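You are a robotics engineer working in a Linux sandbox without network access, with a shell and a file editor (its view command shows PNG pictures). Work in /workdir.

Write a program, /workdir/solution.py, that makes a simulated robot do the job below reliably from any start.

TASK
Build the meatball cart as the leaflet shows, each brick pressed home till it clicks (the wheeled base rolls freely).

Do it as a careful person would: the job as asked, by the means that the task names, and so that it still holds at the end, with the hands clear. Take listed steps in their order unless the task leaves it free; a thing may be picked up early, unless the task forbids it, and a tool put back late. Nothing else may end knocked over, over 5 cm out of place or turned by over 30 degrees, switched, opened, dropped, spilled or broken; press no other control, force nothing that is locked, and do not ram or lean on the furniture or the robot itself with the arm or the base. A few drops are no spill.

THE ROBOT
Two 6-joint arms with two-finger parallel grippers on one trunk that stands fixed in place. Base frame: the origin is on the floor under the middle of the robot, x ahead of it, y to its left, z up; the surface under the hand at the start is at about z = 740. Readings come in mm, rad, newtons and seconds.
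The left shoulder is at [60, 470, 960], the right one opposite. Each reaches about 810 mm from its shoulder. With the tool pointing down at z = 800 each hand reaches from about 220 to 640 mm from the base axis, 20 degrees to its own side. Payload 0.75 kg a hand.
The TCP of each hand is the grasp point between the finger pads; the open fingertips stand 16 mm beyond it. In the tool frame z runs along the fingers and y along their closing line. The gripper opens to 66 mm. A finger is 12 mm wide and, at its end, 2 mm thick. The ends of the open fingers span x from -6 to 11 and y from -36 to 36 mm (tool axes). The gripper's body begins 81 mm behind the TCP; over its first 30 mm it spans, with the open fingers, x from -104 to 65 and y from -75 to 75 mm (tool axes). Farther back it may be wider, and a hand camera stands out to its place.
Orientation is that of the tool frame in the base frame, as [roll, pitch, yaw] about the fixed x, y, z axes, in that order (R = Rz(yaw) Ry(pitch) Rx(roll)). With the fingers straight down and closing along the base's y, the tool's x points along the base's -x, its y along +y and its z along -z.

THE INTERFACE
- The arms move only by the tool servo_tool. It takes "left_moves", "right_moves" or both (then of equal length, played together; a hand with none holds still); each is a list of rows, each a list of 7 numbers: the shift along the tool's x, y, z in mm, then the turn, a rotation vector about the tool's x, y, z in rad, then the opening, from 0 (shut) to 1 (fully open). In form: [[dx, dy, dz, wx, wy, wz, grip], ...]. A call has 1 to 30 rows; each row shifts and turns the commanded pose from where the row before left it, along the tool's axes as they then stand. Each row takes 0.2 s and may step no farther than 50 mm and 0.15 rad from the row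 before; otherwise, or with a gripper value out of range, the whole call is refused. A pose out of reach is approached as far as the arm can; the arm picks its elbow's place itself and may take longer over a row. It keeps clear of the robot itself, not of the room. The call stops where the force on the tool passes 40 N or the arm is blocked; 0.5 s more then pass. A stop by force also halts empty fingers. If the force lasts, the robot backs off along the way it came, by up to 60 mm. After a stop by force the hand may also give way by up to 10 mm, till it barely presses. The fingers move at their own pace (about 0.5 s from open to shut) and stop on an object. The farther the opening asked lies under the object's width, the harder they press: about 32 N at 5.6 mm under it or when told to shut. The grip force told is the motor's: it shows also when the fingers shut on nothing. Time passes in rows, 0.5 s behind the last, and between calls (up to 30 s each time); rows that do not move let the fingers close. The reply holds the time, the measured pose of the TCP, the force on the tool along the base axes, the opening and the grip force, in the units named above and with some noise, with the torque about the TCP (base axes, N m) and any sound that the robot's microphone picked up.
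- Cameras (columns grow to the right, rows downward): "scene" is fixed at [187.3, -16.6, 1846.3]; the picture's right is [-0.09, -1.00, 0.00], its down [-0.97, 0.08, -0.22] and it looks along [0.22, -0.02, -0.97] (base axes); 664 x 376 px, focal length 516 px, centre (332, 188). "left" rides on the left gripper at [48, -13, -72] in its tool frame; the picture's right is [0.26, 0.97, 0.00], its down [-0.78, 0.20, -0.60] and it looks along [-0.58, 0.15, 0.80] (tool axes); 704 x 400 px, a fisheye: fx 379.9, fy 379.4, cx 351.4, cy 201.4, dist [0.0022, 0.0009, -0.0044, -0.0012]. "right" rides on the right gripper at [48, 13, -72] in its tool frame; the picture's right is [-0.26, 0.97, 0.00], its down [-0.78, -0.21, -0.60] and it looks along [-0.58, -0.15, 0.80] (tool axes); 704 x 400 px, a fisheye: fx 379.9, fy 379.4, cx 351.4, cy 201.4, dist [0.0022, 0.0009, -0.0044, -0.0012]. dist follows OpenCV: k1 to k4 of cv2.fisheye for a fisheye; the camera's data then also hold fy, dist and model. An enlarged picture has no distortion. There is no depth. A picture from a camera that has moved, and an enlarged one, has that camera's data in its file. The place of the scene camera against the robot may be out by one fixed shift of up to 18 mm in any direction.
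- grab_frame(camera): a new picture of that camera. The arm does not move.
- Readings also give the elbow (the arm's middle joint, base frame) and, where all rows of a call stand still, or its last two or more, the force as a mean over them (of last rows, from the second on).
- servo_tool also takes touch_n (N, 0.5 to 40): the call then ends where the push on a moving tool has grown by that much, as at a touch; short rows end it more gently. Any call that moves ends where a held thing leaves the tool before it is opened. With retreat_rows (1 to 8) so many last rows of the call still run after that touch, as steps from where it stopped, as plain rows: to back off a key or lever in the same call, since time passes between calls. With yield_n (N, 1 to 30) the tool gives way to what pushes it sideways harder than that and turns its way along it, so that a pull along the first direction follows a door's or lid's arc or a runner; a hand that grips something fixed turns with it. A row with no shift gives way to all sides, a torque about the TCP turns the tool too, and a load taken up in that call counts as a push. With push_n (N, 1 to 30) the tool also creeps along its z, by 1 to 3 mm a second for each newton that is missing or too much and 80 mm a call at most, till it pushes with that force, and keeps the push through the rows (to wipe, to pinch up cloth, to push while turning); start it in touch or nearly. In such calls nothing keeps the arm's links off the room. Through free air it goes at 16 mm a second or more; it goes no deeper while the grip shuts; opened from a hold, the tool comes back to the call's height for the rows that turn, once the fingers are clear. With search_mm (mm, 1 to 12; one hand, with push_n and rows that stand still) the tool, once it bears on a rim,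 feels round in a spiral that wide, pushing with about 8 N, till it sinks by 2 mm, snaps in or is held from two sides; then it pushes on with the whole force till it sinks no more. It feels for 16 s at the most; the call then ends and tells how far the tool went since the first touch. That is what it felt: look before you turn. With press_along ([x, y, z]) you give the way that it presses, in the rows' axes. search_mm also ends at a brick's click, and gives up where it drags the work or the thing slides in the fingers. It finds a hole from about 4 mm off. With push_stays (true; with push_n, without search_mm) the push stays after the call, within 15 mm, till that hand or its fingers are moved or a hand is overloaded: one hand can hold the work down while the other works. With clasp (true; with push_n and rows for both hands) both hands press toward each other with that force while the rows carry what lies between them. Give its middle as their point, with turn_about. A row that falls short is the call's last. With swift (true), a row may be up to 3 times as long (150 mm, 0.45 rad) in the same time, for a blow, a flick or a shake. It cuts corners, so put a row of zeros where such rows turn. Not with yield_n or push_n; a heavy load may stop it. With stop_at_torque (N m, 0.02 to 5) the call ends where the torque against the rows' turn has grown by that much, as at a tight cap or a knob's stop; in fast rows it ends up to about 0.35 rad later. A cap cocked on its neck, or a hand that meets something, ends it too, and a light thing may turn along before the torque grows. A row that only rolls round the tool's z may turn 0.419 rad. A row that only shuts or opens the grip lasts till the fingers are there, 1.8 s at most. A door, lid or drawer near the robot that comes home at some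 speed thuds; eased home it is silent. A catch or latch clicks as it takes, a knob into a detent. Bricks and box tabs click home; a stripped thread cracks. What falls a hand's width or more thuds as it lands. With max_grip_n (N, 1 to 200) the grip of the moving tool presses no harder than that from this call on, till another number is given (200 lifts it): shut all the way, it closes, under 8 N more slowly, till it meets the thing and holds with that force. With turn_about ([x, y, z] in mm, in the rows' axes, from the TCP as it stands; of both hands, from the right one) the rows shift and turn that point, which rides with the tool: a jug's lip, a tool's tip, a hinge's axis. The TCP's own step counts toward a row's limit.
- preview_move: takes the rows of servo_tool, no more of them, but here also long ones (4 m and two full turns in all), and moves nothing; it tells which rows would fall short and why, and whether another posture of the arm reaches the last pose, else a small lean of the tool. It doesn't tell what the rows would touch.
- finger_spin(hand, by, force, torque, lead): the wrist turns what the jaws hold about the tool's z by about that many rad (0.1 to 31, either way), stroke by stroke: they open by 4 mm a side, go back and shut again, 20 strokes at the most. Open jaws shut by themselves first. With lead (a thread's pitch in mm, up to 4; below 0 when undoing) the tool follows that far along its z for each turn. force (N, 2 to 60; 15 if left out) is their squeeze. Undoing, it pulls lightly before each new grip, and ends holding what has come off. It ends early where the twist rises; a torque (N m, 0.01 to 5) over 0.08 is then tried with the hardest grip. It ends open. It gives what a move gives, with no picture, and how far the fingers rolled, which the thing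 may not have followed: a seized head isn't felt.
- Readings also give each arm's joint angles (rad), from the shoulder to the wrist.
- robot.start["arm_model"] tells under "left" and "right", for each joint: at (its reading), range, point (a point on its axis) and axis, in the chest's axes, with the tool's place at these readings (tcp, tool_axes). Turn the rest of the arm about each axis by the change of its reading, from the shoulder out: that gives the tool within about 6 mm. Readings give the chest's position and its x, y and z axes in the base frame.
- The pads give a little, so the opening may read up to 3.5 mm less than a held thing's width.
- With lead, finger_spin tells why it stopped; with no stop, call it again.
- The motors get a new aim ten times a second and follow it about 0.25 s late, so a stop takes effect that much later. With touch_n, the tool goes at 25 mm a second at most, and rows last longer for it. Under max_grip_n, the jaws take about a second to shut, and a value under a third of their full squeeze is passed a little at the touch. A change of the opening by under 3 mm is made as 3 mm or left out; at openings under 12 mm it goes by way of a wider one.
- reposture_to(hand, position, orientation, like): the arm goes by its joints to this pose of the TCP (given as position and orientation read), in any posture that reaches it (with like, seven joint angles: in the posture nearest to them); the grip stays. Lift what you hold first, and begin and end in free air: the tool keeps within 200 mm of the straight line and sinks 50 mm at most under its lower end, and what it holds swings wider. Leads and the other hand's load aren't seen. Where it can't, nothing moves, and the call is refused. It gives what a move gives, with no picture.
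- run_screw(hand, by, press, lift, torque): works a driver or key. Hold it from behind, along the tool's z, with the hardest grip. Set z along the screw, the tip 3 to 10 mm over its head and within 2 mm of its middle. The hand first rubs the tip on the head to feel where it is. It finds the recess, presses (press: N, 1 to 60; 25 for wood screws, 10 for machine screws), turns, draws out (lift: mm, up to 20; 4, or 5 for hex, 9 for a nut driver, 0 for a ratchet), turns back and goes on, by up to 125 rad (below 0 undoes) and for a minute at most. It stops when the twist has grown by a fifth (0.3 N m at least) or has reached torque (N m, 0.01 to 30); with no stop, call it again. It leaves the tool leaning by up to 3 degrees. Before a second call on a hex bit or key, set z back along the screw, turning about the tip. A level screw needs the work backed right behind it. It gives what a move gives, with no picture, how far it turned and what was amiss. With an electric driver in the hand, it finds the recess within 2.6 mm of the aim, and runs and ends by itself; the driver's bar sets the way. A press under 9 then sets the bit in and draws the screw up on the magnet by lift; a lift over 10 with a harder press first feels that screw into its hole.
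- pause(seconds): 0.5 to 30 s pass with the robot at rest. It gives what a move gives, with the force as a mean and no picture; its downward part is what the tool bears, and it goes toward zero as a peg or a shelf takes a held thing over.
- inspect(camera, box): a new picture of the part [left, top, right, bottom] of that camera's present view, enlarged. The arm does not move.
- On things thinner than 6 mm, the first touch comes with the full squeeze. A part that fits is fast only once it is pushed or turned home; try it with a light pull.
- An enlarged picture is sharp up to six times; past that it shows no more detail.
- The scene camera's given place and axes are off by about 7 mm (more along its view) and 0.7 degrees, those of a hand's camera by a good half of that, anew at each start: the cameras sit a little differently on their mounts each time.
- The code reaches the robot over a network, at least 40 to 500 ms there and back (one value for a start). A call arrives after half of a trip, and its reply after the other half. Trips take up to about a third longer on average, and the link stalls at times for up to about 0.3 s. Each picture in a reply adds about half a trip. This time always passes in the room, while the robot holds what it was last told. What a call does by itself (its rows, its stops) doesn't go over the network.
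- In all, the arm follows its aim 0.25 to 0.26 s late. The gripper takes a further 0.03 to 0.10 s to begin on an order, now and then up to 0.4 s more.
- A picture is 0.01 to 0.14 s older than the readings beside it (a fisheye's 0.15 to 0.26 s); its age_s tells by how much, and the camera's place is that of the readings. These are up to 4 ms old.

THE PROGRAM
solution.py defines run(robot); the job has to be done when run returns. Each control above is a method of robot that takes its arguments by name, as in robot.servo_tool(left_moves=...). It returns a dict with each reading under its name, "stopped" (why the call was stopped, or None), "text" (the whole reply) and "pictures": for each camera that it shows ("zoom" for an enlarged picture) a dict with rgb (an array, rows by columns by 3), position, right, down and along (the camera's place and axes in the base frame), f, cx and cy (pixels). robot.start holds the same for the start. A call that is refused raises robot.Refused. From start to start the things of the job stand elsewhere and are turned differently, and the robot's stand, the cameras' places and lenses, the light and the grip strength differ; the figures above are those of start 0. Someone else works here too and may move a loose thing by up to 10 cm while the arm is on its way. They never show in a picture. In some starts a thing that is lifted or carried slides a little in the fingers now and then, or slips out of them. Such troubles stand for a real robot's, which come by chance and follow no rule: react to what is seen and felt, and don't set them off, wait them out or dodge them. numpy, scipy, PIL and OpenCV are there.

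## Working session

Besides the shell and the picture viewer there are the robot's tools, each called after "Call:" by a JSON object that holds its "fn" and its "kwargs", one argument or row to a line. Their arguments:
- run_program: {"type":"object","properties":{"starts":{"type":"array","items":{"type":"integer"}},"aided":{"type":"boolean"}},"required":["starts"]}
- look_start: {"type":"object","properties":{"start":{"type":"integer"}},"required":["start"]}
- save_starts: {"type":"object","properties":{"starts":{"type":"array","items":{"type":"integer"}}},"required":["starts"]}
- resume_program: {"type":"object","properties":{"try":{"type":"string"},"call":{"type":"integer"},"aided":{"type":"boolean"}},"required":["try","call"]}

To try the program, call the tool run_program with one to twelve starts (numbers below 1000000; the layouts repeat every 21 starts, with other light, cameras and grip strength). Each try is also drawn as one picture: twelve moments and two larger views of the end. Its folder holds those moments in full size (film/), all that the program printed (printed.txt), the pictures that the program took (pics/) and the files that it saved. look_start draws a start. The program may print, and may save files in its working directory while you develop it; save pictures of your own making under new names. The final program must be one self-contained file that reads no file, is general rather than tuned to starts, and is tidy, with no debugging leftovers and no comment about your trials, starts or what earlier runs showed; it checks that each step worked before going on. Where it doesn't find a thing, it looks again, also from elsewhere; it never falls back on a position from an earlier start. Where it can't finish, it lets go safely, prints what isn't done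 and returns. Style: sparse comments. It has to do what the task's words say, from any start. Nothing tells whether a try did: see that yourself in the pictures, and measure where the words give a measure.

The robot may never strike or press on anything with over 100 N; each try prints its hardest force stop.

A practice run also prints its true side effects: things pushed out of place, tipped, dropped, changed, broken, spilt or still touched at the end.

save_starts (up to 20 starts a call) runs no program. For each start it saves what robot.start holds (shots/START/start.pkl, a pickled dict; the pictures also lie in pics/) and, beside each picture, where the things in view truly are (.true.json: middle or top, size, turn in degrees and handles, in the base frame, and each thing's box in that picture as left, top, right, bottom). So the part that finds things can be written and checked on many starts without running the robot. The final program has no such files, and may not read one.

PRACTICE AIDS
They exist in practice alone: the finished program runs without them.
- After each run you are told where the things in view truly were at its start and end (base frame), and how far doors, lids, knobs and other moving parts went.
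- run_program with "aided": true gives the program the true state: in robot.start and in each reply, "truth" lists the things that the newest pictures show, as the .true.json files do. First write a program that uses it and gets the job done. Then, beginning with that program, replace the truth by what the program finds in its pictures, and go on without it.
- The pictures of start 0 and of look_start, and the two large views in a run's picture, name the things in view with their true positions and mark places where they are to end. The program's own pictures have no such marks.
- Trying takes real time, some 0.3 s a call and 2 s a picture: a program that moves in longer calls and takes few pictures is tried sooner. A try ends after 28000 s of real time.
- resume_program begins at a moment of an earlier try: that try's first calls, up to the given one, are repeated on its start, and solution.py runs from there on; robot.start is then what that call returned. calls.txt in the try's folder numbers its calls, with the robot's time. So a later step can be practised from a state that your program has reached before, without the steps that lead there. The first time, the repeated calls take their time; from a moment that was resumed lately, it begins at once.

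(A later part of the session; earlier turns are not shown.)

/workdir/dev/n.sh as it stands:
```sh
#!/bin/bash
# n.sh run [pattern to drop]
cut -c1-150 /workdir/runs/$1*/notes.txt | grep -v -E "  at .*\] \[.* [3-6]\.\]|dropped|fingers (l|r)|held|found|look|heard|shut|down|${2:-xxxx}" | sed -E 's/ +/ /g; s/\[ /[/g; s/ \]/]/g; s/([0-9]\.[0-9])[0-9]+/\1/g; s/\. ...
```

Call:
{"fn": "run_program", "kwargs": {
  "starts": [2,5,0]
}}

```text
start 2: the program crashed; ended at 1103 s after 706 calls; force stops 0; side effects: none; picture: runs/022_start2/film.png
truly, at the start (base frame, mm): dark grey wheeled base middle [443.0, -74.0, 758.0], turned -68.0 degrees; blue two-by-four brick middle [296.0, -195.0, 752.0], turned -151.0 degrees; blue two-by-four brick middle [547.0, 230.0, 752.0], turned 74.0 degrees; white one-by-four brick middle [443.0, 196.0, 752.0], turned 169.0 degrees; light green round brick middle [394.0, -291.0, 752.0], turned 14.0 degrees; yellow three-by-four building plate middle [411.0, -640.0, 745.0], turned -149.0 degrees; yellow three-by-four building plate middle [395.0, 127.0, 745.0], turned 72.0 degrees; grey round brick middle [473.0, -390.0, 752.0], turned -104.0 degrees; black two-by-two building plate middle [576.0, -210.0, 745.0], turned 111.0 degrees; orange two-by-two brick middle [565.0, 4.0, 752.0], turned 146.0 degrees; white round brick middle [326.0, -319.0, 752.0], turned 134.0 degrees; red round brick middle [555.0, 148.0, 752.0], turned 0.0 degrees; brown round brick middle [230.0, 12.0, 752.0], turned -25.0 degrees; white one-by-four window frame middle [292.0, 2.0, 761.0], turned 26.0 degrees; white one-by-four window frame middle [451.0, -200.0, 761.0], turned 120.0 degrees; red two-by-eight building plate middle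 [579.0, -352.0, 745.0], turned 23.0 degrees
truly, at the end (base frame, mm): dark grey wheeled base middle [696.0, -529.0, 758.0], turned -169.0 degrees; blue two-by-four brick middle [649.0, -538.0, 784.0], turned 101.0 degrees; blue two-by-four brick middle [743.0, -519.0, 784.0], turned -79.0 degrees; white one-by-four brick middle [700.0, -552.0, 784.0], turned 11.0 degrees; light green round brick middle [693.0, -513.0, 784.0], turned 11.0 degrees; yellow three-by-four building plate middle [657.0, -537.0, 796.0], turned 101.0 degrees; yellow three-by-four building plate middle [735.0, -521.0, 796.0], turned -79.0 degrees; grey round brick middle [693.0, -513.0, 803.0], turned -79.0 degrees; black two-by-two building plate middle [692.0, -513.0, 816.0], turned 101.0 degrees; orange two-by-two brick middle [467.0, -714.0, 752.0], turned 59.0 degrees; white round brick middle [730.0, -538.0, 809.0], turned 101.0 degrees; red round brick middle [555.0, 148.0, 752.0], turned 0.0 degrees; brown round brick middle [230.0, 12.0, 752.0], turned -25.0 degrees; white one-by-four window frame middle [292.0, 2.0, 761.0], turned 26.0 degrees; white one-by-four window frame middle [451.0, -200.0, 761.0], turned 120.0 degrees; red two-by-eight building plate middle [579.0, -352.0, 745.0], turned 23.0 degrees
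Traceback (most recent call last):
  File "solution.py", line 4, in run
    try: main(Counted(robot))
         ~~~~^^^^^^^^^^^^^^^^
  File "solution.py", line 17, in main
    J.persist(J.add,kind,place);note('DONE',n,kind.name,'cpu',round(time.process_time()))
    ~~~~~~~~~^^^^^^^^^^^^^^^^^^
  File "/workdir/src/9_job.py", line 353, in persist
    if action(*args):
       ~~~~~~^^^^^^^
  File "/workdir/src/9_job.py", line 325, in add
    least = seatings[0][0].cost + seatings[0][1]
            ~~~~~~~~^^^
IndexError: list index out of range

start 5: the program crashed; ended at 480 s after 250 calls; force stops 1, the hardest at 55 N; side effects: gerobak is still touched; gerobak is still touched; picture: runs/022_start5/film.png
truly, at the start (base frame, mm): dark grey wheeled base middle [665.0, 373.0, 758.0], turned -33.0 degrees; blue two-by-four brick middle [498.0, 268.0, 752.0], turned -42.0 degrees; blue two-by-four brick middle [392.0, 462.0, 752.0], turned -87.0 degrees; white one-by-four brick middle [483.0, 4.0, 752.0], turned 85.0 degrees; light green round brick middle [632.0, -326.0, 752.0], turned -159.0 degrees; yellow three-by-four building plate middle [365.0, -371.0, 745.0], turned -81.0 degrees; yellow three-by-four building plate middle [497.0, 480.0, 745.0], turned -131.0 degrees; grey round brick middle [434.0, -27.0, 752.0], turned -111.0 degrees; black two-by-two building plate middle [603.0, 139.0, 745.0], turned -121.0 degrees; orange two-by-two brick middle [587.0, 59.0, 752.0], turned -5.0 degrees; white round brick middle [622.0, -56.0, 752.0], turned 79.0 degrees; red round brick middle [308.0, 471.0, 752.0], turned 132.0 degrees; white one-by-four window frame middle [373.0, 323.0, 761.0], turned 5.0 degrees; white one-by-four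 window frame middle [405.0, -87.0, 761.0], turned 20.0 degrees; red two-by-eight building plate middle [569.0, -152.0, 745.0], turned 30.0 degrees; red two-by-three sloped brick middle [544.0, 377.0, 752.0], turned 78.0 degrees
truly, at the end (base frame, mm): dark grey wheeled base middle [408.0, 173.0, 758.0], turned 116.0 degrees; blue two-by-four brick middle [387.0, 216.0, 784.0], turned 26.0 degrees; blue two-by-four brick middle [430.0, 130.0, 784.0], turned 26.0 degrees; white one-by-four brick middle [387.0, 162.0, 784.0], turned -64.0 degrees; light green round brick middle [423.0, 180.0, 784.0], turned -64.0 degrees; yellow three-by-four building plate middle [411.0, 474.0, 756.0], turned -1.0 degrees; yellow three-by-four building plate middle [410.0, 459.0, 745.0], turned 180.0 degrees; grey round brick middle [434.0, -27.0, 752.0], turned -111.0 degrees; black two-by-two building plate middle [603.0, 139.0, 745.0], turned -121.0 degrees; orange two-by-two brick middle [587.0, 59.0, 752.0], turned -5.0 degrees; white round brick middle [622.0, -56.0, 752.0], turned 79.0 degrees; red round brick middle [308.0, 471.0, 752.0], turned 132.0 degrees; white one-by-four window frame middle [373.0, 323.0, 761.0], turned 5.0 degrees; white one-by-four window frame middle [405.0, -87.0, 761.0], turned 20.0 degrees; red two-by-eight building plate middle [569.0, -152.0, 745.0], turned 30.0 degrees; red two-by-three sloped brick middle [544.0, 377.0, 752.0], turned 78.0 degrees
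Traceback (most recent call last):
  File "/workdir/src/9_job.py", line 353, in persist
    if action(*args):
       ~~~~~~^^^^^^^
  File "/workdir/src/9_job.py", line 323, in add
    self.mount(move.hand, cart, move.goal)
    ~~~~~~~~~~^^^^^^^^^^^^^^^^^^^^^^^^^^^^
  File "/workdir/src/9_job.py", line 284, in mount
    if self.land(seat):
       ~~~~~~~~~^^^^^^
  File "/workdir/src/9_job.py", line 246, in land
    self.watch(seat, pic)
    ~~~~~~~~~~^^^^^^^^^^^
  File "/workdir/src/9_job.py", line 208, in watch
    raise Trouble("the cart is not where it was")
<run_path>.Trouble: the cart is not where it was

During handling of the above exception, another exception occurred:

Traceback (most recent call last):
  File "solution.py", line 4, in run
    try: main(Counted(robot))
         ~~~~^^^^^^^^^^^^^^^^
  File "solution.py", line 17, in main
    J.persist(J.add,kind,place);note('DONE',n,kind.name,'cpu',round(time.process_time()))
    ~~~~~~~~~^^^^^^^^^^^^^^^^^^
  File "/workdir/src/9_job.py", line 357, in persist
    self.recover()
    ~~~~~~~~~~~~^^
  File "/workdir/src/9_job.py", line 348, in recover
    self.stow(hand)
    ~~~~~~~~~^^^^^^
  File "/workdir/src/9_job.py", line 335, in stow
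    self.put_down(hand, move.goal)
    ~~~~~~~~~~~~~^^^^^^^^^^^^^^^^^
  File "/workdir/src/9_job.py", line 200, in put_down
    hand.glide(shift(z=-2) @ W @ inv(hand.hold), 8)
    ~~~~~~~~~~^^^^^^^^^^^^^^^^^^^^^^^^^^^^^^^^^^^^^
  File "/workdir/src/6_hand.py", line 111, in glide
    self.follow(eased(lambda t: between(start, X, t), step), still)
    ~~~~~~~~~~~^^^^^^^^^^^^^^^^^^^^^^^^^^^^^^^^^^^^^^^^^^^^^^^^^^^^
  File "/workdir/src/6_hand.py", line 103, in follow
    self.play(aims + aims[-1:] * still)
    ~~~~~~~~~^^^^^^^^^^^^^^^^^^^^^^^^^^
  File "/workdir/src/6_hand.py", line 84, in play
    raise Trouble(self.reply["stopped"])
<run_path>.Trouble: stopped in row 6 (left hand): the force on the tool passed its limit at 55 N (the readings are from after the stop); the commanded pose is now the measured one

start 0: the program ran to its end; ended at 726 s after 286 calls; force stops 0; side effects: none; picture: runs/022_start0/film.png
truly, at the start (base frame, mm): dark grey wheeled base middle [520.0, -4.0, 758.0], turned 179.0 degrees; blue two-by-four brick middle [307.0, -173.0, 752.0], turned -87.0 degrees; blue two-by-four brick middle [415.0, 317.0, 752.0], turned -3.0 degrees; white one-by-four brick middle [276.0, 293.0, 752.0], turned 94.0 degrees; light green round brick middle [440.0, -232.0, 752.0], turned 150.0 degrees; yellow three-by-four building plate middle [220.0, -361.0, 745.0], turned 111.0 degrees; yellow three-by-four building plate middle [567.0, 137.0, 745.0], turned 76.0 degrees; grey round brick middle [434.0, -513.0, 752.0], turned -97.0 degrees; black two-by-two building plate middle [462.0, -144.0, 745.0], turned 84.0 degrees; orange two-by-two brick middle [320.0, -81.0, 752.0], turned 88.0 degrees; white round brick middle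 [218.0, -99.0, 752.0], turned 33.0 degrees; red round brick middle [263.0, 174.0, 752.0], turned 104.0 degrees; brown round brick middle [407.0, -73.0, 752.0], turned 11.0 degrees; white one-by-four window frame middle [406.0, 93.0, 761.0], turned -110.0 degrees; white one-by-four window frame middle [503.0, -220.0, 761.0], turned -121.0 degrees; red two-by-eight building plate middle [352.0, -298.0, 745.0], turned -4.0 degrees
truly, at the end (base frame, mm): dark grey wheeled base middle [453.0, -627.0, 758.0], turned -43.0 degrees; blue two-by-four brick middle [488.0, -660.0, 784.0], turned -133.0 degrees; blue two-by-four brick middle [418.0, -595.0, 784.0], turned -133.0 degrees; white one-by-four brick middle [469.0, -610.0, 784.0], turned -43.0 degrees; light green round brick middle [442.0, -639.0, 784.0], turned 137.0 degrees; yellow three-by-four building plate middle [220.0, -361.0, 745.0], turned 111.0 degrees; yellow three-by-four building plate middle [567.0, 137.0, 745.0], turned 76.0 degrees; grey round brick middle [434.0, -513.0, 752.0], turned -97.0 degrees; black two-by-two building plate middle [462.0, -144.0, 745.0], turned 84.0 degrees; orange two-by-two brick middle [320.0, -81.0, 752.0], turned 88.0 degrees; white round brick middle [218.0, -99.0, 752.0], turned 33.0 degrees; red round brick middle [263.0, 174.0, 752.0], turned 104.0 degrees; brown round brick middle [407.0, -73.0, 752.0], turned 11.0 degrees; white one-by-four window frame middle [406.0, 93.0, 761.0], turned -110.0 degrees; white one-by-four window frame middle [503.0, -220.0, 761.0], turned -121.0 degrees; red two-by-eight building plate middle [352.0, -298.0, 745.0], turned -4.0 degrees
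EXIT gave up
```

```bash
cd /workdir; dev/n.sh 022_start2 " put | at " | sed -n 20,200p | cut -c1-100 | head -120; echo; dev/n.sh 022_start5 | tail -9;  echo; dev/n.sh 022_start0 | tail -14
```

```text
157 seen [-0.3 -0.3 4.3 0.4 0.8 -0.3] 0.2 49
160 seen [-4.9 4.1 4.1 0.4 -0.1 -0.2] 0.2 46
167 thread 4 [1.1 1.0 18.7 -0.2 -1 0.2] [1 0 9]
176 thread 4 [-0.6 -0.1 18.4 -0.3 0.6 -0.2] [-7 2 11]
183 thread 2 [-0.5 0.3 19 -0.2 -0.3 -0.0] [-2 -0 9]
192 thread 4 [0.9 -0.4 18.9 -0.4 -0.7 -0.1] [0 -1 9]
199 thread 2 [0.2 -0.4 14.9 -0.3 -0.1 -0.3] [1 -0 4]
203 land 0 [1.5 -0.0 3.0] 6.8 -> [1.1 -0.1 -0.6] 19.8 CLICK
207 DONE 2 white 1x4 cpu 47
207 pick green round right [392 -295] cost 1 tilt -0.0 off 0 z 9.7 open 45.6
214 mount green round gate 4.3 [0 0 0] roll -0.3
222 land 1 [1.3 -0.5 3.4] 7.4 -> [1.0 -0.5 0.3] 12.1 CLICK
226 DONE 3 green round cpu 49
226 pick yellow 3x4 right [406 -644] cost 6 tilt -0.0 off 4 z 0.8 open 61.6
233 mount yellow 3x4 gate 4.3 [0 0 0] roll 1.1
243 land 2 [1.2 -0.4 3.5] 8.1 -> [1.5 -0.5 2.6] 21.3 
244 seen [0.0 0.0 3.1 -0.2 -0.2 -0.1] 0.6 77
245 hard [-1.5 -0.8 -0.5] 26.6 CLICK
249 DONE 4 yellow 3x4 cpu 51
249 pick yellow 3x4 left [397 124] cost 7 tilt -0.2 off 0 z 2.2 open 61.6
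263 pick yellow 3x4 right [389 -50] cost 6 tilt -0.0 off 4 z 0.8 open 61.6
271 mount yellow 3x4 gate 4.3 [0 0 0] roll 1.2
281 land 1 [-0.6 -0.2 4.0] 9.2 -> [0.7 -0.9 3.4] 22.8 
282 seen [-0.8 0.5 4 -0.0 -0.5 0.7] 0.8 128
285 seen [-0.5 0.9 4.4 0.2 -0.1 0.2] 0.7 105
291 land 2 [2.0 -0.2 4.1] 7.8 -> [1.4 -0.5 3.2] 22.8 
292 seen [0.6 1.1 4.0 -0.0 -0.1 0.0] 0.7 98
295 seen [-0.2 1.2 7.3 -0.4 0.0 0.4] 0.7 105
303 land 3 [0.6 -0.3 2.9] 5.6 -> [0.6 -0.6 1.7] 22.4 
304 seen [-0.1 -0.3 2.4 0.3 -0.4 -0.4] 0.7 124
305 hard [-2.2 -0.6 -1.3] 27.3 CLICK
309 DONE 5 yellow 3x4 cpu 57
309 pick grey round right [470 -395] cost 0 tilt -0.0 off 0 z 6.2 open 45.6
315 mount grey round gate 6.4 [0 0 0] roll -0.3
325 land 2 [2.1 -0.2 3.4] 7.1 -> [-0.1 -0.6 -0.3] 17.8 CLICK
329 DONE 6 grey round cpu 60
329 pick black 2x2 right [575 -215] cost 6 tilt -0.0 off 0 z 0.8 open 45.6
336 mount black 2x2 gate 4.3 [0 0 0] roll -0.3
345 land 2 [-0.8 0.2 2.6] 7.6 -> [-0.1 -0.0 -0.4] 12.1 CLICK
349 DONE 7 black 2x2 cpu 61
349 pick white round right [324 -322] cost 1 tilt -0.0 off 0 z 9.7 open 45.6
356 mount white round gate 4.3 [0 0 0] roll 0.0
366 land 3 [0.5 -0.0 3.2] 6.5 -> [0.5 0.1 -0.3] 11.2 CLICK
370 DONE 8 white round cpu 63
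370 pick orange 2x2 right [566 -2] cost 10 tilt -0.6 off 0 z 6.2 open 45.6
384 pick orange 2x2 right [422 -99] cost 1 tilt -0.0 off 0 z 9.7 open 45.6
392 mount orange 2x2 gate 19.2 [-1.8 0 0] roll -0.3
402 thread 3 [-0.6 0.2 14.4 0.0 -0.1 0.1] [1 -1 4]
406 land 1 [-0.2 0.4 4.0] 8.9 -> [0.9 -0.0 3.9] 17.6 
407 seen [-4.7 -0.1 1.5 -0.7 -0.9 -0.3] 0.4 220
410 seen [-4.0 -0.7 6.4 -0.7 -1.1 -0.3] 0.3 200
416 land 2 [2.2 -0.1 3.9] 9.6 -> [4.1 -0.2 3.7] 18.2 
417 seen [5.2 0.0 4.2 -0.3 -0.3 0.0] 0.3 137
420 seen [-5.1 -1.3 6.9 0.3 1.1 -1.0] 0.1 79
427 land 5 [4.9 1.5 7.2] 26.9 -> [4.9 1.5 7.2] 26.9 
428 seen [4.7 2.4 5.4 -0.0 0.5 -0.4] 0.1 57
431 seen [-4.2 -0.9 8.5 0.0 0.1 0.3] 0.3 127
438 pick orange 2x2 right [459 -720] cost 2 tilt -0.0 off 0 z 9.7 open 45.6
446 mount orange 2x2 gate 19.2 [-1.8 0 0] roll -0.3
456 thread 3 [-1.1 0.2 14.5 0.2 0.1 0.1] [3 -1 5]
460 land 0 [0.9 -0.2 4.2] 9.1 -> [1.2 -0.4 3.9] 18.7 
461 seen [-5.7 -0.4 3.3 -0.2 -0.5 -0.3] 0.6 336
464 seen [-3.8 -0.0 5.4 -0.4 -0.3 -0.2] 0.4 241
472 land 4 [2.1 0.2 4.1] 7.8 -> [2.1 0.0 3.7] 17.5 
473 seen [-4.4 0.1 0.9 -0.8 -0.8 -0.7] 0.3 197
476 seen [-6.0 -1.0 9.3 -0.4 -0.0 -0.0] 0.4 236
484 land 5 [3.8 0.9 3.8] 15.1 -> [3.9 0.9 3.8] 18.0 
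485 seen [-5.6 0.7 3.4 -0.3 -0.3 -0.0] 0.6 333
488 seen [-4.8 -1.3 5.2 -0.3 -0.2 -0.3] 0.4 242
495 land 3 [2.0 -0.0 3.9] 7.9 -> [2.5 -0.2 3.5] 19.7 
496 seen [-5.8 0.1 4.3 -0.0 -0.2 -0.0] 0.7 421
499 seen [-3.7 -0.9 6.2 -0.6 -0.6 -0.1] 0.4 225
509 land 5 [1.7 -0.4 3.8] 10.0 -> [1.9 -0.7 3.4] 20.1 
510 seen [-4.7 -1 1.9 -0.5 -0.7 -0.1] 0.4 226
513 seen [-5.2 -1.1 3.1 -0.6 -0.6 0.2] 0.4 222
521 land 5 [-1.3 -0.2 3.6] 14.5 -> [1.1 -0.3 3.3] 18.5 
522 seen [1.4 0.1 3.8 -0.4 0.2 -0.0] 0.3 142
525 seen [1.1 -1.8 6.3 0.1 -0.1 -0.2] 0.3 145
533 land 5 [-0.7 0.1 3.8] 11.8 -> [0.8 0.1 3.3] 18.7 
534 seen [-5.7 0.2 4.2 -0.0 -0.1 0.0] 0.7 406
537 seen [-3.9 -0.1 9.0 -0.0 -0.0 -0.0] 0.6 336
545 land 4 [1.5 -0.5 4.0] 9.0 -> [1.9 -0.7 3.5] 20.0 
546 seen [-5.4 -0.8 4.2 -0.1 -0.2 -0.1] 0.7 400
549 seen [-5.5 -0.8 5.9 0.0 -0.0 0.3] 0.7 410
555 land 2 [0.8 0.1 4.2] 7.4 -> [1.8 0.2 3.8] 19.0 
556 seen [-5.0 0.4 4.2 -0.0 -0.3 -0.0] 0.7 399
559 seen [-5.5 -0.4 5.6 0.1 0.0 -0.1] 0.7 397
566 land 2 [0.9 -0.1 4.1] 6.5 -> [2.0 -0.1 3.4] 19.0 
567 seen [-5.3 0.0 3.2 -0.3 -0.5 -0.1] 0.6 324
570 seen [-3.5 -1.1 5.5 -0.4 -0.4 -1.0] 0.4 201
579 land 5 [2.2 0.0 3.6] 11.2 -> [2.4 -0.0 3.3] 19.6 
580 seen [-3.3 0.3 4.1 -0.2 -0.9 -0.0] 0.7 384
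583 seen [-3.9 -0.2 6.3 0.3 0.2 -0.0] 0.7 383
592 land 5 [1.7 -0.0 4.1] 8.7 -> [1.7 -0.2 3.7] 18.7 
593 seen [-3.8 -0.2 4.1 -0.1 -0.6 -0.0] 0.7 399
596 seen [-3.6 -0.1 5.0 0.3 0.0 0.0] 0.7 379
604 land 4 [1.9 0.1 3.7] 9.1 -> [3.0 -0.0 3.3] 19.3 
605 seen [-2.1 0.2 4.1 -0.1 -0.5 0.1] 0.7 367
608 seen [-2.2 0.4 4.8 0.3 0 0.0] 0.7 377
613 land 1 [2.5 -0.6 3.9] 8.8 -> [2.2 -0.7 3.5] 20.4 
614 seen [-4.2 -0.6 4.1 -0.0 -0.2 -0.0] 0.7 387
617 seen [-4.5 -0.4 5.9 0.3 -0.1 -0.0] 0.7 382
621 land 0 [0.2 -0.5 4.1] 6.5 -> [2 -0.6 3.2] 20.0 
622 seen [-1.8 -0.4 4.1 -0.0 -0.4 -0.1] 0.7 364
625 seen [-2.2 -0.2 6.9 0.6 0.2 -0.1] 0.7 373
631 land 1 [3.2 -0.0 3.9] 10.0 -> [3.1 -0.3 3.4] 19.4 
632 seen [-0.8 0.2 4.0 -0.1 -0.5 0.0] 0.7 359
635 seen [-0.5 0.1 6.5 0.0 -0.2 -0.3] 0.5 268
635 TROUBLE the orange 2x2 does not find its studs
642 pick orange 2x2 right [471 -727] cost 6 tilt -0.1 off 0 z 9.7 open 45.6
650 mount orange 2x2 gate 19.2 [-1.8 0 0] roll -0.3
662 land 5 [0.3 -0.1 3.9] 7.9 -> [2.0 -0.2 3.7] 18.1 
663 seen [-4.0 -1.3 0.7 -0.6 -0.6 -0.0] 0.3 185
666 seen [2.0 -3.2 5.9 -0.2 -0.9 0.7] 0.2 112
676 land 5 [2.5 0.5 4.2] 8.7 -> [3.1 0.4 3.6] 18.8 
677 seen [-4 0.8 4.1 0.0 -0.5 0.1] 0.7 374
680 seen [-0.8 -2.3 6.3 -0.2 0.3 0.3] 0.2 110
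686 land 2 [2.3 0.3 4.2] 6.7 -> [2.6 -0.2 3.5] 18.2 
687 seen [-5.2 0.4 4.1 0.1 -0.4 -0.0] 0.7 384
690 seen [-1.6 -3.2 5.9 -0.4 0.0 0.2] 0.2 99

231 land 5 [4.5 1.7 10.2] 36.7 -> [4.5 1.7 10.2] 36.7 
232 seen [2.6 0.5 5.4 -0.4 -0.4 0.0] 0.3 70
235 seen [-5.8 -0.2 3.7 0.2 -0.5 -0.1] 0.3 80
242 land 5 [6.8 1.5 11.1] 34.9 -> [6.8 1.5 11.1] 34.9 
243 seen [2.1 1.3 3.8 0.0 0.4 0.2] 0.4 76
246 seen [3.5 1.5 5.2 -0.2 0.4 0.1] 0.3 64
246 weak 0.3 0.9 62
246 TROUBLE the cart is not where it was
246 put yellow 3x4 [400 480]

241 TROUBLE the fingers do not get round the yellow 3x4
241 pick yellow 3x4 right [224 -359] cost 6 tilt -0.0 off 4 z 0.8 open 61.6
256 TROUBLE the fingers do not get round the yellow 3x4
256 pick yellow 3x4 right [224 -359] cost 6 tilt -0.0 off 4 z 0.8 open 61.6
266 at [9.1 -41.7 184.0] [-0 -1 2]
267 at [-15.8 47.3 141.4] [6 4 2]
271 at [-14.1 47.2 141.8] [5 4 2]
271 TROUBLE the fingers do not get round the yellow 3x4
271 pick yellow 3x4 right [224 -359] cost 6 tilt -0.0 off 4 z 0.8 open 61.6
280 at [-17.2 48.3 146.6] [4 4 2]
282 at [-17.3 49.6 145.7] [6 4 2]
284 at [-18.6 49.1 150.2] [5 3 2]
286 at [-17.7 49.6 146.3] [5 6 1]
286 TROUBLE the fingers do not get round the yellow 3x4
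```

```bash
cd /workdir; ls; wc -l src/*.py dev/*.py; ls runs | tail -8; cat solution.py; cat dev/load.py
```

```text
dev
mont.py
pics
runs
shots
solution.py
src
start0
    96 src/1_geom.py
   212 src/2_shapes.py
   147 src/3_vision.py
   157 src/4_find.py
   122 src/5_arm.py
   219 src/6_hand.py
   287 src/7_scene.py
   207 src/8_plan.py
   358 src/9_job.py
     6 dev/ed.py
    78 dev/load.py
    13 dev/rel.py
    18 dev/show.py
    20 dev/sol_bounce.py
    18 dev/sol_full.py
    10 dev/steps.py
    25 dev/t1.py
    21 dev/t10.py
    16 dev/t11.py
    22 dev/t12.py
    11 dev/t13.py
    22 dev/t14.py
     9 dev/t15.py
    29 dev/t16.py
    18 dev/t17.py
    13 dev/t18.py
    25 dev/t19.py
    22 dev/t2.py
    22 dev/t20.py
    44 dev/t21.py
    12 dev/t22.py
    17 dev/t23.py
    15 dev/t24.py
     9 dev/t25.py
    61 dev/t3.py
    25 dev/t4.py
    19 dev/t5.py
    36 dev/t6.py
    21 dev/t7.py
     4 dev/t8.py
    12 dev/t9.py
   127 dev/xhand.py
    65 dev/xlib.py
  2690 total
018_start5
019_start5
020_start5
021_start2
021_start5
022_start0
022_start2
022_start5
exec(open('/workdir/dev/load.py').read())
RESUME=None
def run(robot):
    try: main(Counted(robot))
    except SystemExit as e: print('EXIT',e)
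    finally: save_trace(robot)
def main(robot):
    if RESUME:
        J,x=restore(robot,*RESUME)
        if 'place' in x: J.persist(lambda:J.mount(x['hand'],x['cart'],x['place']) or True)
    else:
        J=Job(robot);J.survey()
        note('missing',[k.name for k in J.scene.missing()])
        J.persist(J.set_up)
    for n,(step,kind,place) in list(enumerate(LEAFLET))[len(STOCK)-len(J.scene.stock):]:
        checkpoint(J)
        J.persist(J.add,kind,place);note('DONE',n,kind.name,'cpu',round(time.process_time()))
    print('all done')
import glob,os,pickle,time,json
import numpy as np
np.set_printoptions(precision=2,suppress=True,linewidth=200)
TRACE=[];CALLS=[0]
np.set_printoptions(legacy='1.25')
def note(*a):
    with open('notes.txt','a') as f: print(f'[{CALLS[0]}]',*a,file=f)
def trace(what,*a):
    if what=='call': return CALLS[0]
    if what=='track': a=(a[0],a[1].name if a[1].name!='cart' else len(a[1].bulk)-5,*a[2:-1],[(None if n==0 else [k.name for k in KINDS if k.shape is s][:1],T) for n,(s,T) in enumerate(a[-1])])
    if what=='shots': a=([(h.side,p.call,p.q,p.opening,h.fingers) for h,p in a[0]],)
    TRACE.append((what,CALLS[0],*a))
for _f in sorted(glob.glob(globals().get('SRC','/workdir/src')+'/*.py')):
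    exec(compile(open(_f).read(),_f,'exec'),globals())
class Counted:
    def __init__(s,robot): s._r=robot;s.start=robot.start;s.Refused=robot.Refused
    def __getattr__(s,n):
        f=getattr(s._r,n)
        def call(*a,**k):
            CALLS[0]+=1;r=f(*a,**k)
            if n!='inspect': TRACE.append(('reply',CALLS[0],n,{a:b for a,b in r.items() if a not in('pictures','text')}))
            if r.get('heard'): note('heard',r['heard'])
            return r
        return call
def save_trace(robot): pickle.dump(dict(trace=TRACE,start={k:v for k,v in robot.start.items() if k!='pictures'}),open('trace.pkl','wb'))
def load_pic(run,call):
    calls=[int(l.split()[0]) for l in open(run+'/calls.txt') if 'inspect' in l]
    f=sorted(glob.glob(run+'/pics/*_zoom.png'),key=lambda f:int(os.path.basename(f).split('_')[0]))[calls.index(call)]
    d=json.load(open(f[:-3]+'json'));d['rgb']=cv2.imread(f)[:,:,::-1]
    p=Picture(d);p.call=call;return p
def overlay(pic,items,scale=1.0,crop=None):
    im=pic.rgb.copy()
    if scale!=1: im=cv2.resize(im,None,fx=scale,fy=scale,interpolation=cv2.INTER_CUBIC)
    for it in items:
        shape,T=it[:2]; bl=it[2] if len(it)>2 else ()
        P,t,k=visible_edges(pic,shape,T,bl)
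        for (u,v),kk in zip(pic.project(apply(T,P)),k):
            cv2.circle(im,(int(((u+.5)*scale-.5)*16),int(((v+.5)*scale-.5)*16)),14,[(0,255,0),(255,0,255),(0,255,255),(255,255,0)][kk],-1,cv2.LINE_AA,4)
    return im
def sheet(ims,out,cols=3):
    h=max(i.shape[0] for i in ims);w=max(i.shape[1] for i in ims)
    W=np.zeros((h*((len(ims)+cols-1)//cols),w*cols,3),np.uint8)
    for n,i in enumerate(ims): W[n//cols*h:n//cols*h+i.shape[0],n%cols*w:n%cols*w+i.shape[1]]=i
    cv2.imwrite(out,W[:,:,::-1])
NAMES={'dark grey wheeled base':BASE,'blue two-by-four brick':BLUE,'white one-by-four brick':BAR,'light green round brick':GREEN,'yellow three-by-four building plate':COUNTER,'grey round brick':GREY,'black two-by-two building plate':LID,'orange two-by-two brick':ORANGE,'white round brick':BOWLS,'red round brick':CHILLI,'brown round brick':SOY,'white one-by-four window frame':WINDOW,'red two-by-eight building plate':ROOF,'red two-by-three sloped brick':SLOPE}
def truth(start):
    seen={}
    for c in ['scene','left','right']:
        for t in json.load(open(f'/workdir/shots/{start}/pics/000_{c}.true.json'))['things']: seen[(t['name'],tuple(t['centre']))]=t
    return [(NAMES[t['name']],flat(*t['centre'][:2],740,np.radians(t['yaw']))) for t in seen.values()]

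BYNAME={k.name:k for k in KINDS}
def cart_at(n):
    k=BASE
    for _,kind,T in LEAFLET[:n]: k=k.joined(kind,T)
    return k
def kind_of(x): return BYNAME[x] if isinstance(x,str) else cart_at(x)
def load_trace(run): return pickle.load(open(run+'/trace.pkl','rb'))['trace']
DEG=np.array([1,1,1,57.3,57.3,57.3])
import io
def _globals(): return {id(k):k.name for k in KINDS}
class _P(pickle.Pickler):
    def persistent_id(s,o):
        if isinstance(o,Counted): return 'robot'
        if isinstance(o,Kind) and id(o) in _G: return o.name
class _U(pickle.Unpickler):
    def persistent_load(s,i): return s.robot if i=='robot' else BYNAME[i]
    def find_class(s,m,n): return globals()[n] if n in('Job','Hand','Arm','Scene','Planner','Part','Kind','Shape','Seat','Move','Grasp') else super().find_class(m,n)
_G=_globals()
def checkpoint(job,extra=None):
    import sys,types
    mod=sys.modules.setdefault('ck',types.ModuleType('ck'))
    for n in('Job','Hand','Arm','Scene','Planner','Part','Kind','Shape','Seat','Move','Grasp'):
        c=globals()[n];c.__module__='ck';setattr(mod,n,c)
    with open(f'ck_{CALLS[0]}.pkl','wb') as f: _P(f).dump((job,{k:v for k,v in (extra or {}).items() if k!='self'}))
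def restore(robot,run,call):
    u=_U(open(glob.glob(f'/workdir/runs/{run}*')[0]+f'/ck_{call}.pkl','rb'));u.robot=robot;CALLS[0]=call
    return u.load()
```

```bash
cd /workdir; cat src/1_geom.py src/2_shapes.py
```

```text
"""Builds the meatball cart of the leaflet from the loose bricks on the table."""
import copy
import functools
import itertools

import cv2
import numpy as np
from scipy.linalg import block_diag
from scipy.optimize import linear_sum_assignment
from scipy.spatial import ConvexHull
from scipy.spatial.transform import Rotation

EX, EY, EZ = np.eye(3)


# ---------------------------------------------------------------- poses

def rot(vector):
    return cv2.Rodrigues(np.asarray(vector, float))[0]


def rotvec(R):
    return Rotation.from_matrix(R).as_rotvec()


def pose(R=np.eye(3), p=(0, 0, 0)):
    T = np.eye(4)
    T[:3, :3], T[:3, 3] = R, p
    return T


def shift(x=0.0, y=0.0, z=0.0):
    return pose(p=(x, y, z))


def flat(x, y, z, yaw):
    return pose(rot(EZ * yaw), (x, y, z))


def inv(T):
    return pose(T[:3, :3].T, -T[:3, :3].T @ T[:3, 3])


def apply(T, points):
    return np.asarray(points, float) @ T[:3, :3].T + T[:3, 3]


def twist(T):
    return np.r_[T[:3, 3], rotvec(T[:3, :3])]


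def from_twist(v):
    return pose(rot(v[3:]), v[:3])


def yaw_of(T):
    return np.arctan2(T[1, 0] - T[0, 1], T[0, 0] + T[1, 1])


def tilt_of(T):
    return np.arccos(np.clip(T[2, 2], -1, 1))


def unit(v):
    return v / (np.linalg.norm(v, axis=-1, keepdims=True) + 1e-12)


def wrap(angle, period=2 * np.pi):
    return (angle + period / 2) % period - period / 2


def box_corners(x0, x1, y0, y1, z0, z1):
    return np.array(list(itertools.product((x0, x1), (y0, y1), (z0, z1))), float)


def circle(n):
    a = (np.arange(n) + 0.5) * 2 * np.pi / n
    return np.c_[np.cos(a), np.sin(a), np.zeros(n)]


def gap_between(A, B):
    """The shift and the turn from pose A to pose B, in the base's axes."""
    return np.r_[B[:3, 3] - A[:3, 3], rotvec(B[:3, :3] @ A[:3, :3].T)]


def between(A, B, t):
    gap = gap_between(A, B) * t
    return pose(rot(gap[3:]) @ A[:3, :3], A[:3, 3] + gap[:3])


def apart(A, B):
    return np.hypot(*(A[:2, 3] - B[:2, 3]))


def both_axes(R):
    return np.kron(np.eye(2), R)


# ---------------------------------------------------------------- the parts

PITCH, BRICK, PLATE, PLAY = 16.0, 19.2, 6.4, 0.2
STUD_R, HOLE_R, STUD_H = 4.7, 2.75, 4.3
DECK, WHEEL_R, AXLE = 31.6, 14.5, 49.0
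EDGE, HOLE, RIM, FOOT = range(4)


class Shape:
    """Convex solids and upright cylinders, with samples along their edges."""

    def __init__(self):
        self.hulls, self.planes = [], []
        self.cylinders = np.zeros((0, 5))
        self.points, self.tangents = np.zeros((0, 3)), np.zeros((0, 3))
        self.kinds = np.zeros(0, int)

    def add_edge(self, points, tangents, kind=EDGE):
        self.points = np.vstack([self.points, points])
        self.tangents = np.vstack([self.tangents, np.broadcast_to(tangents, np.shape(points))])
        self.kinds = np.r_[self.kinds, np.broadcast_to(kind, len(points))]

    def add_line(self, a, b, kind=EDGE):
        a, b = np.array(a, float), np.array(b, float)
        n = max(2, int(np.linalg.norm(b - a) / 1.6))
        self.add_edge(a + np.outer((np.arange(n) + 1) / (n + 1), b - a), unit(b - a), kind)

    def add_ring(self, centre, radius, kind, n=12):
        self.add_edge(centre + radius * circle(n), np.cross(EZ, circle(n)), kind)

    def add_hull(self, corners):
        self.hulls.append(np.array(corners, float))
        self.planes.append(np.unique(ConvexHull(corners).equations.round(5), axis=0))

    def add_prism(self, outline, half_width):
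        """A convex outline of (x, z) points, drawn out along y."""
        self.add_hull([(x, y, z) for x, z in outline for y in (-half_width, half_width)])
        floor = min(z for _, z in outline)
        for (x0, z0), (x1, z1) in zip(outline, outline[1:] + outline[:1]):
            if abs(x0) == outline[1][0]:
                self.add_line((x0, -half_width, z0), (x0, half_width, z0), FOOT if z0 == floor else EDGE)
            for y in (-half_width, half_width):
                self.add_line((x0, y, z0), (x1, y, z1), FOOT if z0 == z1 == floor else EDGE)

    def add_stud(self, x, y, z):
        self.cylinders = np.vstack([self.cylinders, (x, y, STUD_R, z, z + STUD_H)])
        self.add_ring((x, y, z + STUD_H), HOLE_R, HOLE)
        self.add_ring((x, y, z + STUD_H), STUD_R, RIM)

    def add_shape(self, other, T):
        for corners in other.hulls:
            self.add_hull(apply(T, corners))
        c = other.cylinders.copy()
        c[:, :2] = c[:, :2] @ T[:2, :2].T + T[:2, 3]
        c[:, 3:] += T[2, 3]
        self.cylinders = np.vstack([self.cylinders, c])
        self.add_edge(apply(T, other.points), other.tangents @ T[:3, :3].T, other.kinds)

    def hides(self, eye, points, grow=-0.12):
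        """Which points lie behind the solids, as seen from the eye."""
        ray = points - eye
        hidden = np.zeros(len(points), bool)
        with np.errstate(divide="ignore", invalid="ignore"):
            for planes in self.planes:
                slope = ray @ planes[:, :3].T
                t = (grow - planes[:, :3] @ eye - planes[:, 3]) / np.where(slope == 0, 1e-12, slope)
                enter = np.where(slope < 0, t, 0).max(1)
                hidden |= enter < np.where(slope >= 0, t, 1).min(1).clip(max=1)
            if len(self.cylinders):
                c, ray = self.cylinders, ray[~hidden]
                off = eye[:2] - c[:, :2]
                a = (ray[:, :2] ** 2).sum(1)[:, None]
                b = ray[:, :2] @ off.T
                root = np.sqrt(b * b - a * ((off ** 2).sum(1) - (c[:, 2] + grow) ** 2))
                t0, t1 = (c[:, 3] - grow - eye[2]) / ray[:, 2:], (c[:, 4] + grow - eye[2]) / ray[:, 2:]
                enter = np.maximum((-b - root) / a, np.minimum(t0, t1)).clip(min=0)
                leave = np.minimum((-b + root) / a, np.maximum(t0, t1)).clip(max=1)
                hidden[~hidden] = (enter < leave).any(1)
        return hidden

    def edges(self, eye):
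        """The edge samples that face the eye, with the flanks of round bodies."""
        points, tangents, kinds = [self.points], [self.tangents], [self.kinds]
        for x, y, r, z0, z1 in self.cylinders[self.cylinders[:, 2] > STUD_R + 1]:
            d = eye[:2] - (x, y)
            if np.linalg.norm(d) > r + 1:
                z = np.linspace(z0 + 1, z1 - 1, 11)
                for side in (-1, 1):
                    a = np.arctan2(d[1], d[0]) + side * np.arccos(r / np.linalg.norm(d))
                    points.append(np.outer(z, EZ) + (x + r * np.cos(a), y + r * np.sin(a), 0))
                    tangents.append(np.tile(EZ, (len(z), 1)))
                    kinds.append(np.full(len(z), EDGE))
        points, tangents, kinds = np.vstack(points), np.vstack(tangents), np.concatenate(kinds)
        seen = ~self.hides(eye, points)
        return points[seen], tangents[seen], kinds[seen]

    def solids(self):
        ring = circle(20)
        return self.hulls + [np.vstack([ring * r + (x, y, z) for z in (z0, z1)]) for x, y, r, z0, z1 in self.cylinders]


def placed_blocks(blocks, T):
    """Blocks are rounded posts: x, y, yaw, two half sizes, corner radius, top."""
    blocks = np.array(blocks, float)
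    blocks[:, :2] = blocks[:, :2] @ T[:2, :2].T + T[:2, 3]
    blocks[:, 2] += yaw_of(T)
    blocks[:, 6] += T[2, 3]
    return blocks


def block_gaps(points, blocks):
    """The distance of every point from every block."""
    x, y, yaw, a, b, r, top = blocks.T
    dx, dy = points[:, :1] - x, points[:, 1:2] - y
    u = np.abs(dx * np.cos(yaw) + dy * np.sin(yaw)) - a + r
    v = np.abs(dy * np.cos(yaw) - dx * np.sin(yaw)) - b + r
    side = np.hypot(u.clip(min=0), v.clip(min=0)) + np.maximum(u, v).clip(max=0) - r
    above = points[:, 2:] - top
    return np.hypot(side.clip(min=0), above.clip(min=0)) + np.maximum(side, above).clip(max=0)


class Kind:
    """A sort of part; its frame lies in the middle of its underside, x along nx."""

    def __init__(self, name, colour, form, nx, ny, height):
        self.name, self.colour, self.form = name, colour, form
        self.nx, self.ny, self.height = nx, ny, height
        self.half = a, b = np.array([nx, ny]) * PITCH / 2 - PLAY
        self.period = np.pi * (2 if form == "slope" else 1 if nx != ny else 1 / 2 if nx > 1 else 1 / 8)
        self.turns = np.array([-2, 0, 2]) / np.hypot(a, b)
        self.shape = shape = Shape()
        self.blocks = [(0, 0, 0, a, b, 0, height)]
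        if form == "round":
            shape.cylinders = np.array([(0, 0, a, 0, height)])
            shape.add_ring((0, 0, height), a, EDGE, 24 * nx)
            shape.add_ring((0, 0, 0), a, FOOT, 24 * nx)
            self.blocks = [(0, 0, 0, a, a, a, height)]
            self.turns = np.arange(-4, 5) * np.pi / 18 if nx > 1 else np.zeros(1)
        elif form == "slope":
            shape.add_prism([(-a, 0), (a, 0), (a, 3.8), (-8, height), (-a, height)], b)
        else:
            low = height - PLATE if form == "base" else 0
            shape.add_prism([(-a, low), (a, low), (a, height), (-a, height)], b)
        if form == "base":
            tyre = WHEEL_R * circle(16)[:, [0, 2, 1]]
            for x, side in itertools.product((-AXLE, AXLE), (-1, 1)):
                shape.add_hull(np.vstack([tyre + (x, side * y, WHEEL_R) for y in (33, 45)]))
                self.blocks.append((x, side * 39, 0, WHEEL_R, 6, 0, 2 * WHEEL_R))
        self.bulk = shape.solids()
        sole = [np.linspace(-h, h, int(h / 5) + 2) for h in (a, 45 if form == "base" else b)]
        self.sole = np.vstack([circle(12) * a, 0 * EZ]) if form == "round" else np.array(list(itertools.product(*sole, [0])))
        self.studs = [((i - (nx - 1) / 2) * PITCH, (j - (ny - 1) / 2) * PITCH)
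                      for i in range(1 if form == "slope" else nx) for j in range(ny)]
        for x, y in self.studs:
            shape.add_stud(x, y, height)
            self.blocks.append((x, y, 0, STUD_R, STUD_R, STUD_R, height + STUD_H))

    def joined(self, kind, T):
        """This assembly with one more part."""
        whole = copy.deepcopy(self)
        whole.name, whole.colour = "cart", "any"
        whole.period = 2 * np.pi
        whole.height = max(self.height, T[2, 3] + kind.height)
        blocks, shape = placed_blocks(kind.blocks, T), whole.shape
        bare = (block_gaps(shape.points, blocks[:1])[:, 0] > 1) | (shape.points[:, 2] < T[2, 3] + 1) | (shape.kinds % FOOT == 0)
        shape.points, shape.tangents, shape.kinds = shape.points[bare], shape.tangents[bare], shape.kinds[bare]
        shape.add_shape(kind.shape, T)
        whole.bulk = [*self.bulk, *(apply(T, corners) for corners in kind.bulk)]
        whole.blocks = np.vstack([self.blocks, blocks])
        return whole


BASE = Kind("wheeled base", "dark", "base", 8, 4, DECK)
BLUE = Kind("blue 2x4 brick", "blue", "box", 4, 2, BRICK)
BAR = Kind("white 1x4 brick", "white", "box", 4, 1, BRICK)
GREEN = Kind("green round brick", "green", "round", 2, 2, BRICK)
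COUNTER = Kind("yellow 3x4 plate", "yellow", "box", 4, 3, PLATE)
GREY = Kind("grey round brick", "grey", "round", 2, 2, BRICK)
LID = Kind("black 2x2 plate", "dark", "box", 2, 2, PLATE)
BOWLS = Kind("white round brick", "white", "round", 2, 2, BRICK)
ORANGE = Kind("orange 2x2 brick", "orange", "box", 2, 2, BRICK)
CHILLI = Kind("red 1x1 round brick", "red", "round", 1, 1, BRICK)
SOY = Kind("brown 1x1 round brick", "brown", "round", 1, 1, BRICK)
WINDOW = Kind("window frame", "white", "box", 4, 1, 2 * BRICK)
ROOF = Kind("red 2x8 plate", "red", "box", 8, 2, PLATE)
RIDGE = Kind("white 2x2 brick", "white", "box", 2, 2, BRICK)
SLOPE = Kind("red sloped brick", "red", "slope", 3, 2, BRICK)
LAMP = Kind("yellow round brick", "yellow", "round", 2, 2, BRICK)


def seat(along, across, plates, quarter_turns=0):
    """A part's pose on the base: its middle in studs from the corner stud, its level in plates."""
    return flat((along - 3.5) * PITCH, (across - 1.5) * PITCH, DECK + plates * PLATE, quarter_turns * np.pi / 2)


# The leaflet: step, part, place.
LEAFLET = [
    (2, BLUE, seat(0.5, 1.5, 0, 1)), (2, BLUE, seat(6.5, 1.5, 0, 1)),
    (3, BAR, seat(3.5, 0, 0)), (3, GREEN, seat(3.5, 2.5, 0)),
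    (4, COUNTER, seat(1, 1.5, 3, 1)), (4, COUNTER, seat(6, 1.5, 3, 1)),
    (5, GREY, seat(3.5, 2.5, 3)), (5, LID, seat(3.5, 2.5, 6)),
    (6, BOWLS, seat(5.5, 0.5, 4)), (6, ORANGE, seat(1.5, 1.5, 4)),
    (7, CHILLI, seat(2, 0, 4)), (7, SOY, seat(5, 3, 4)),
    (8, WINDOW, seat(0, 1.5, 4, 1)), (8, WINDOW, seat(7, 1.5, 4, 1)),
    (9, ROOF, seat(3.5, 1.5, 10)),
    (10, RIDGE, seat(3.5, 1.5, 11)), (10, SLOPE, seat(1, 1.5, 11, 2)), (10, SLOPE, seat(6, 1.5, 11)),
    (11, LAMP, seat(3.5, 1.5, 14)),
]
STOCK = [BASE] + [kind for _, kind, _ in LEAFLET]
KINDS = list(dict.fromkeys(STOCK))
```

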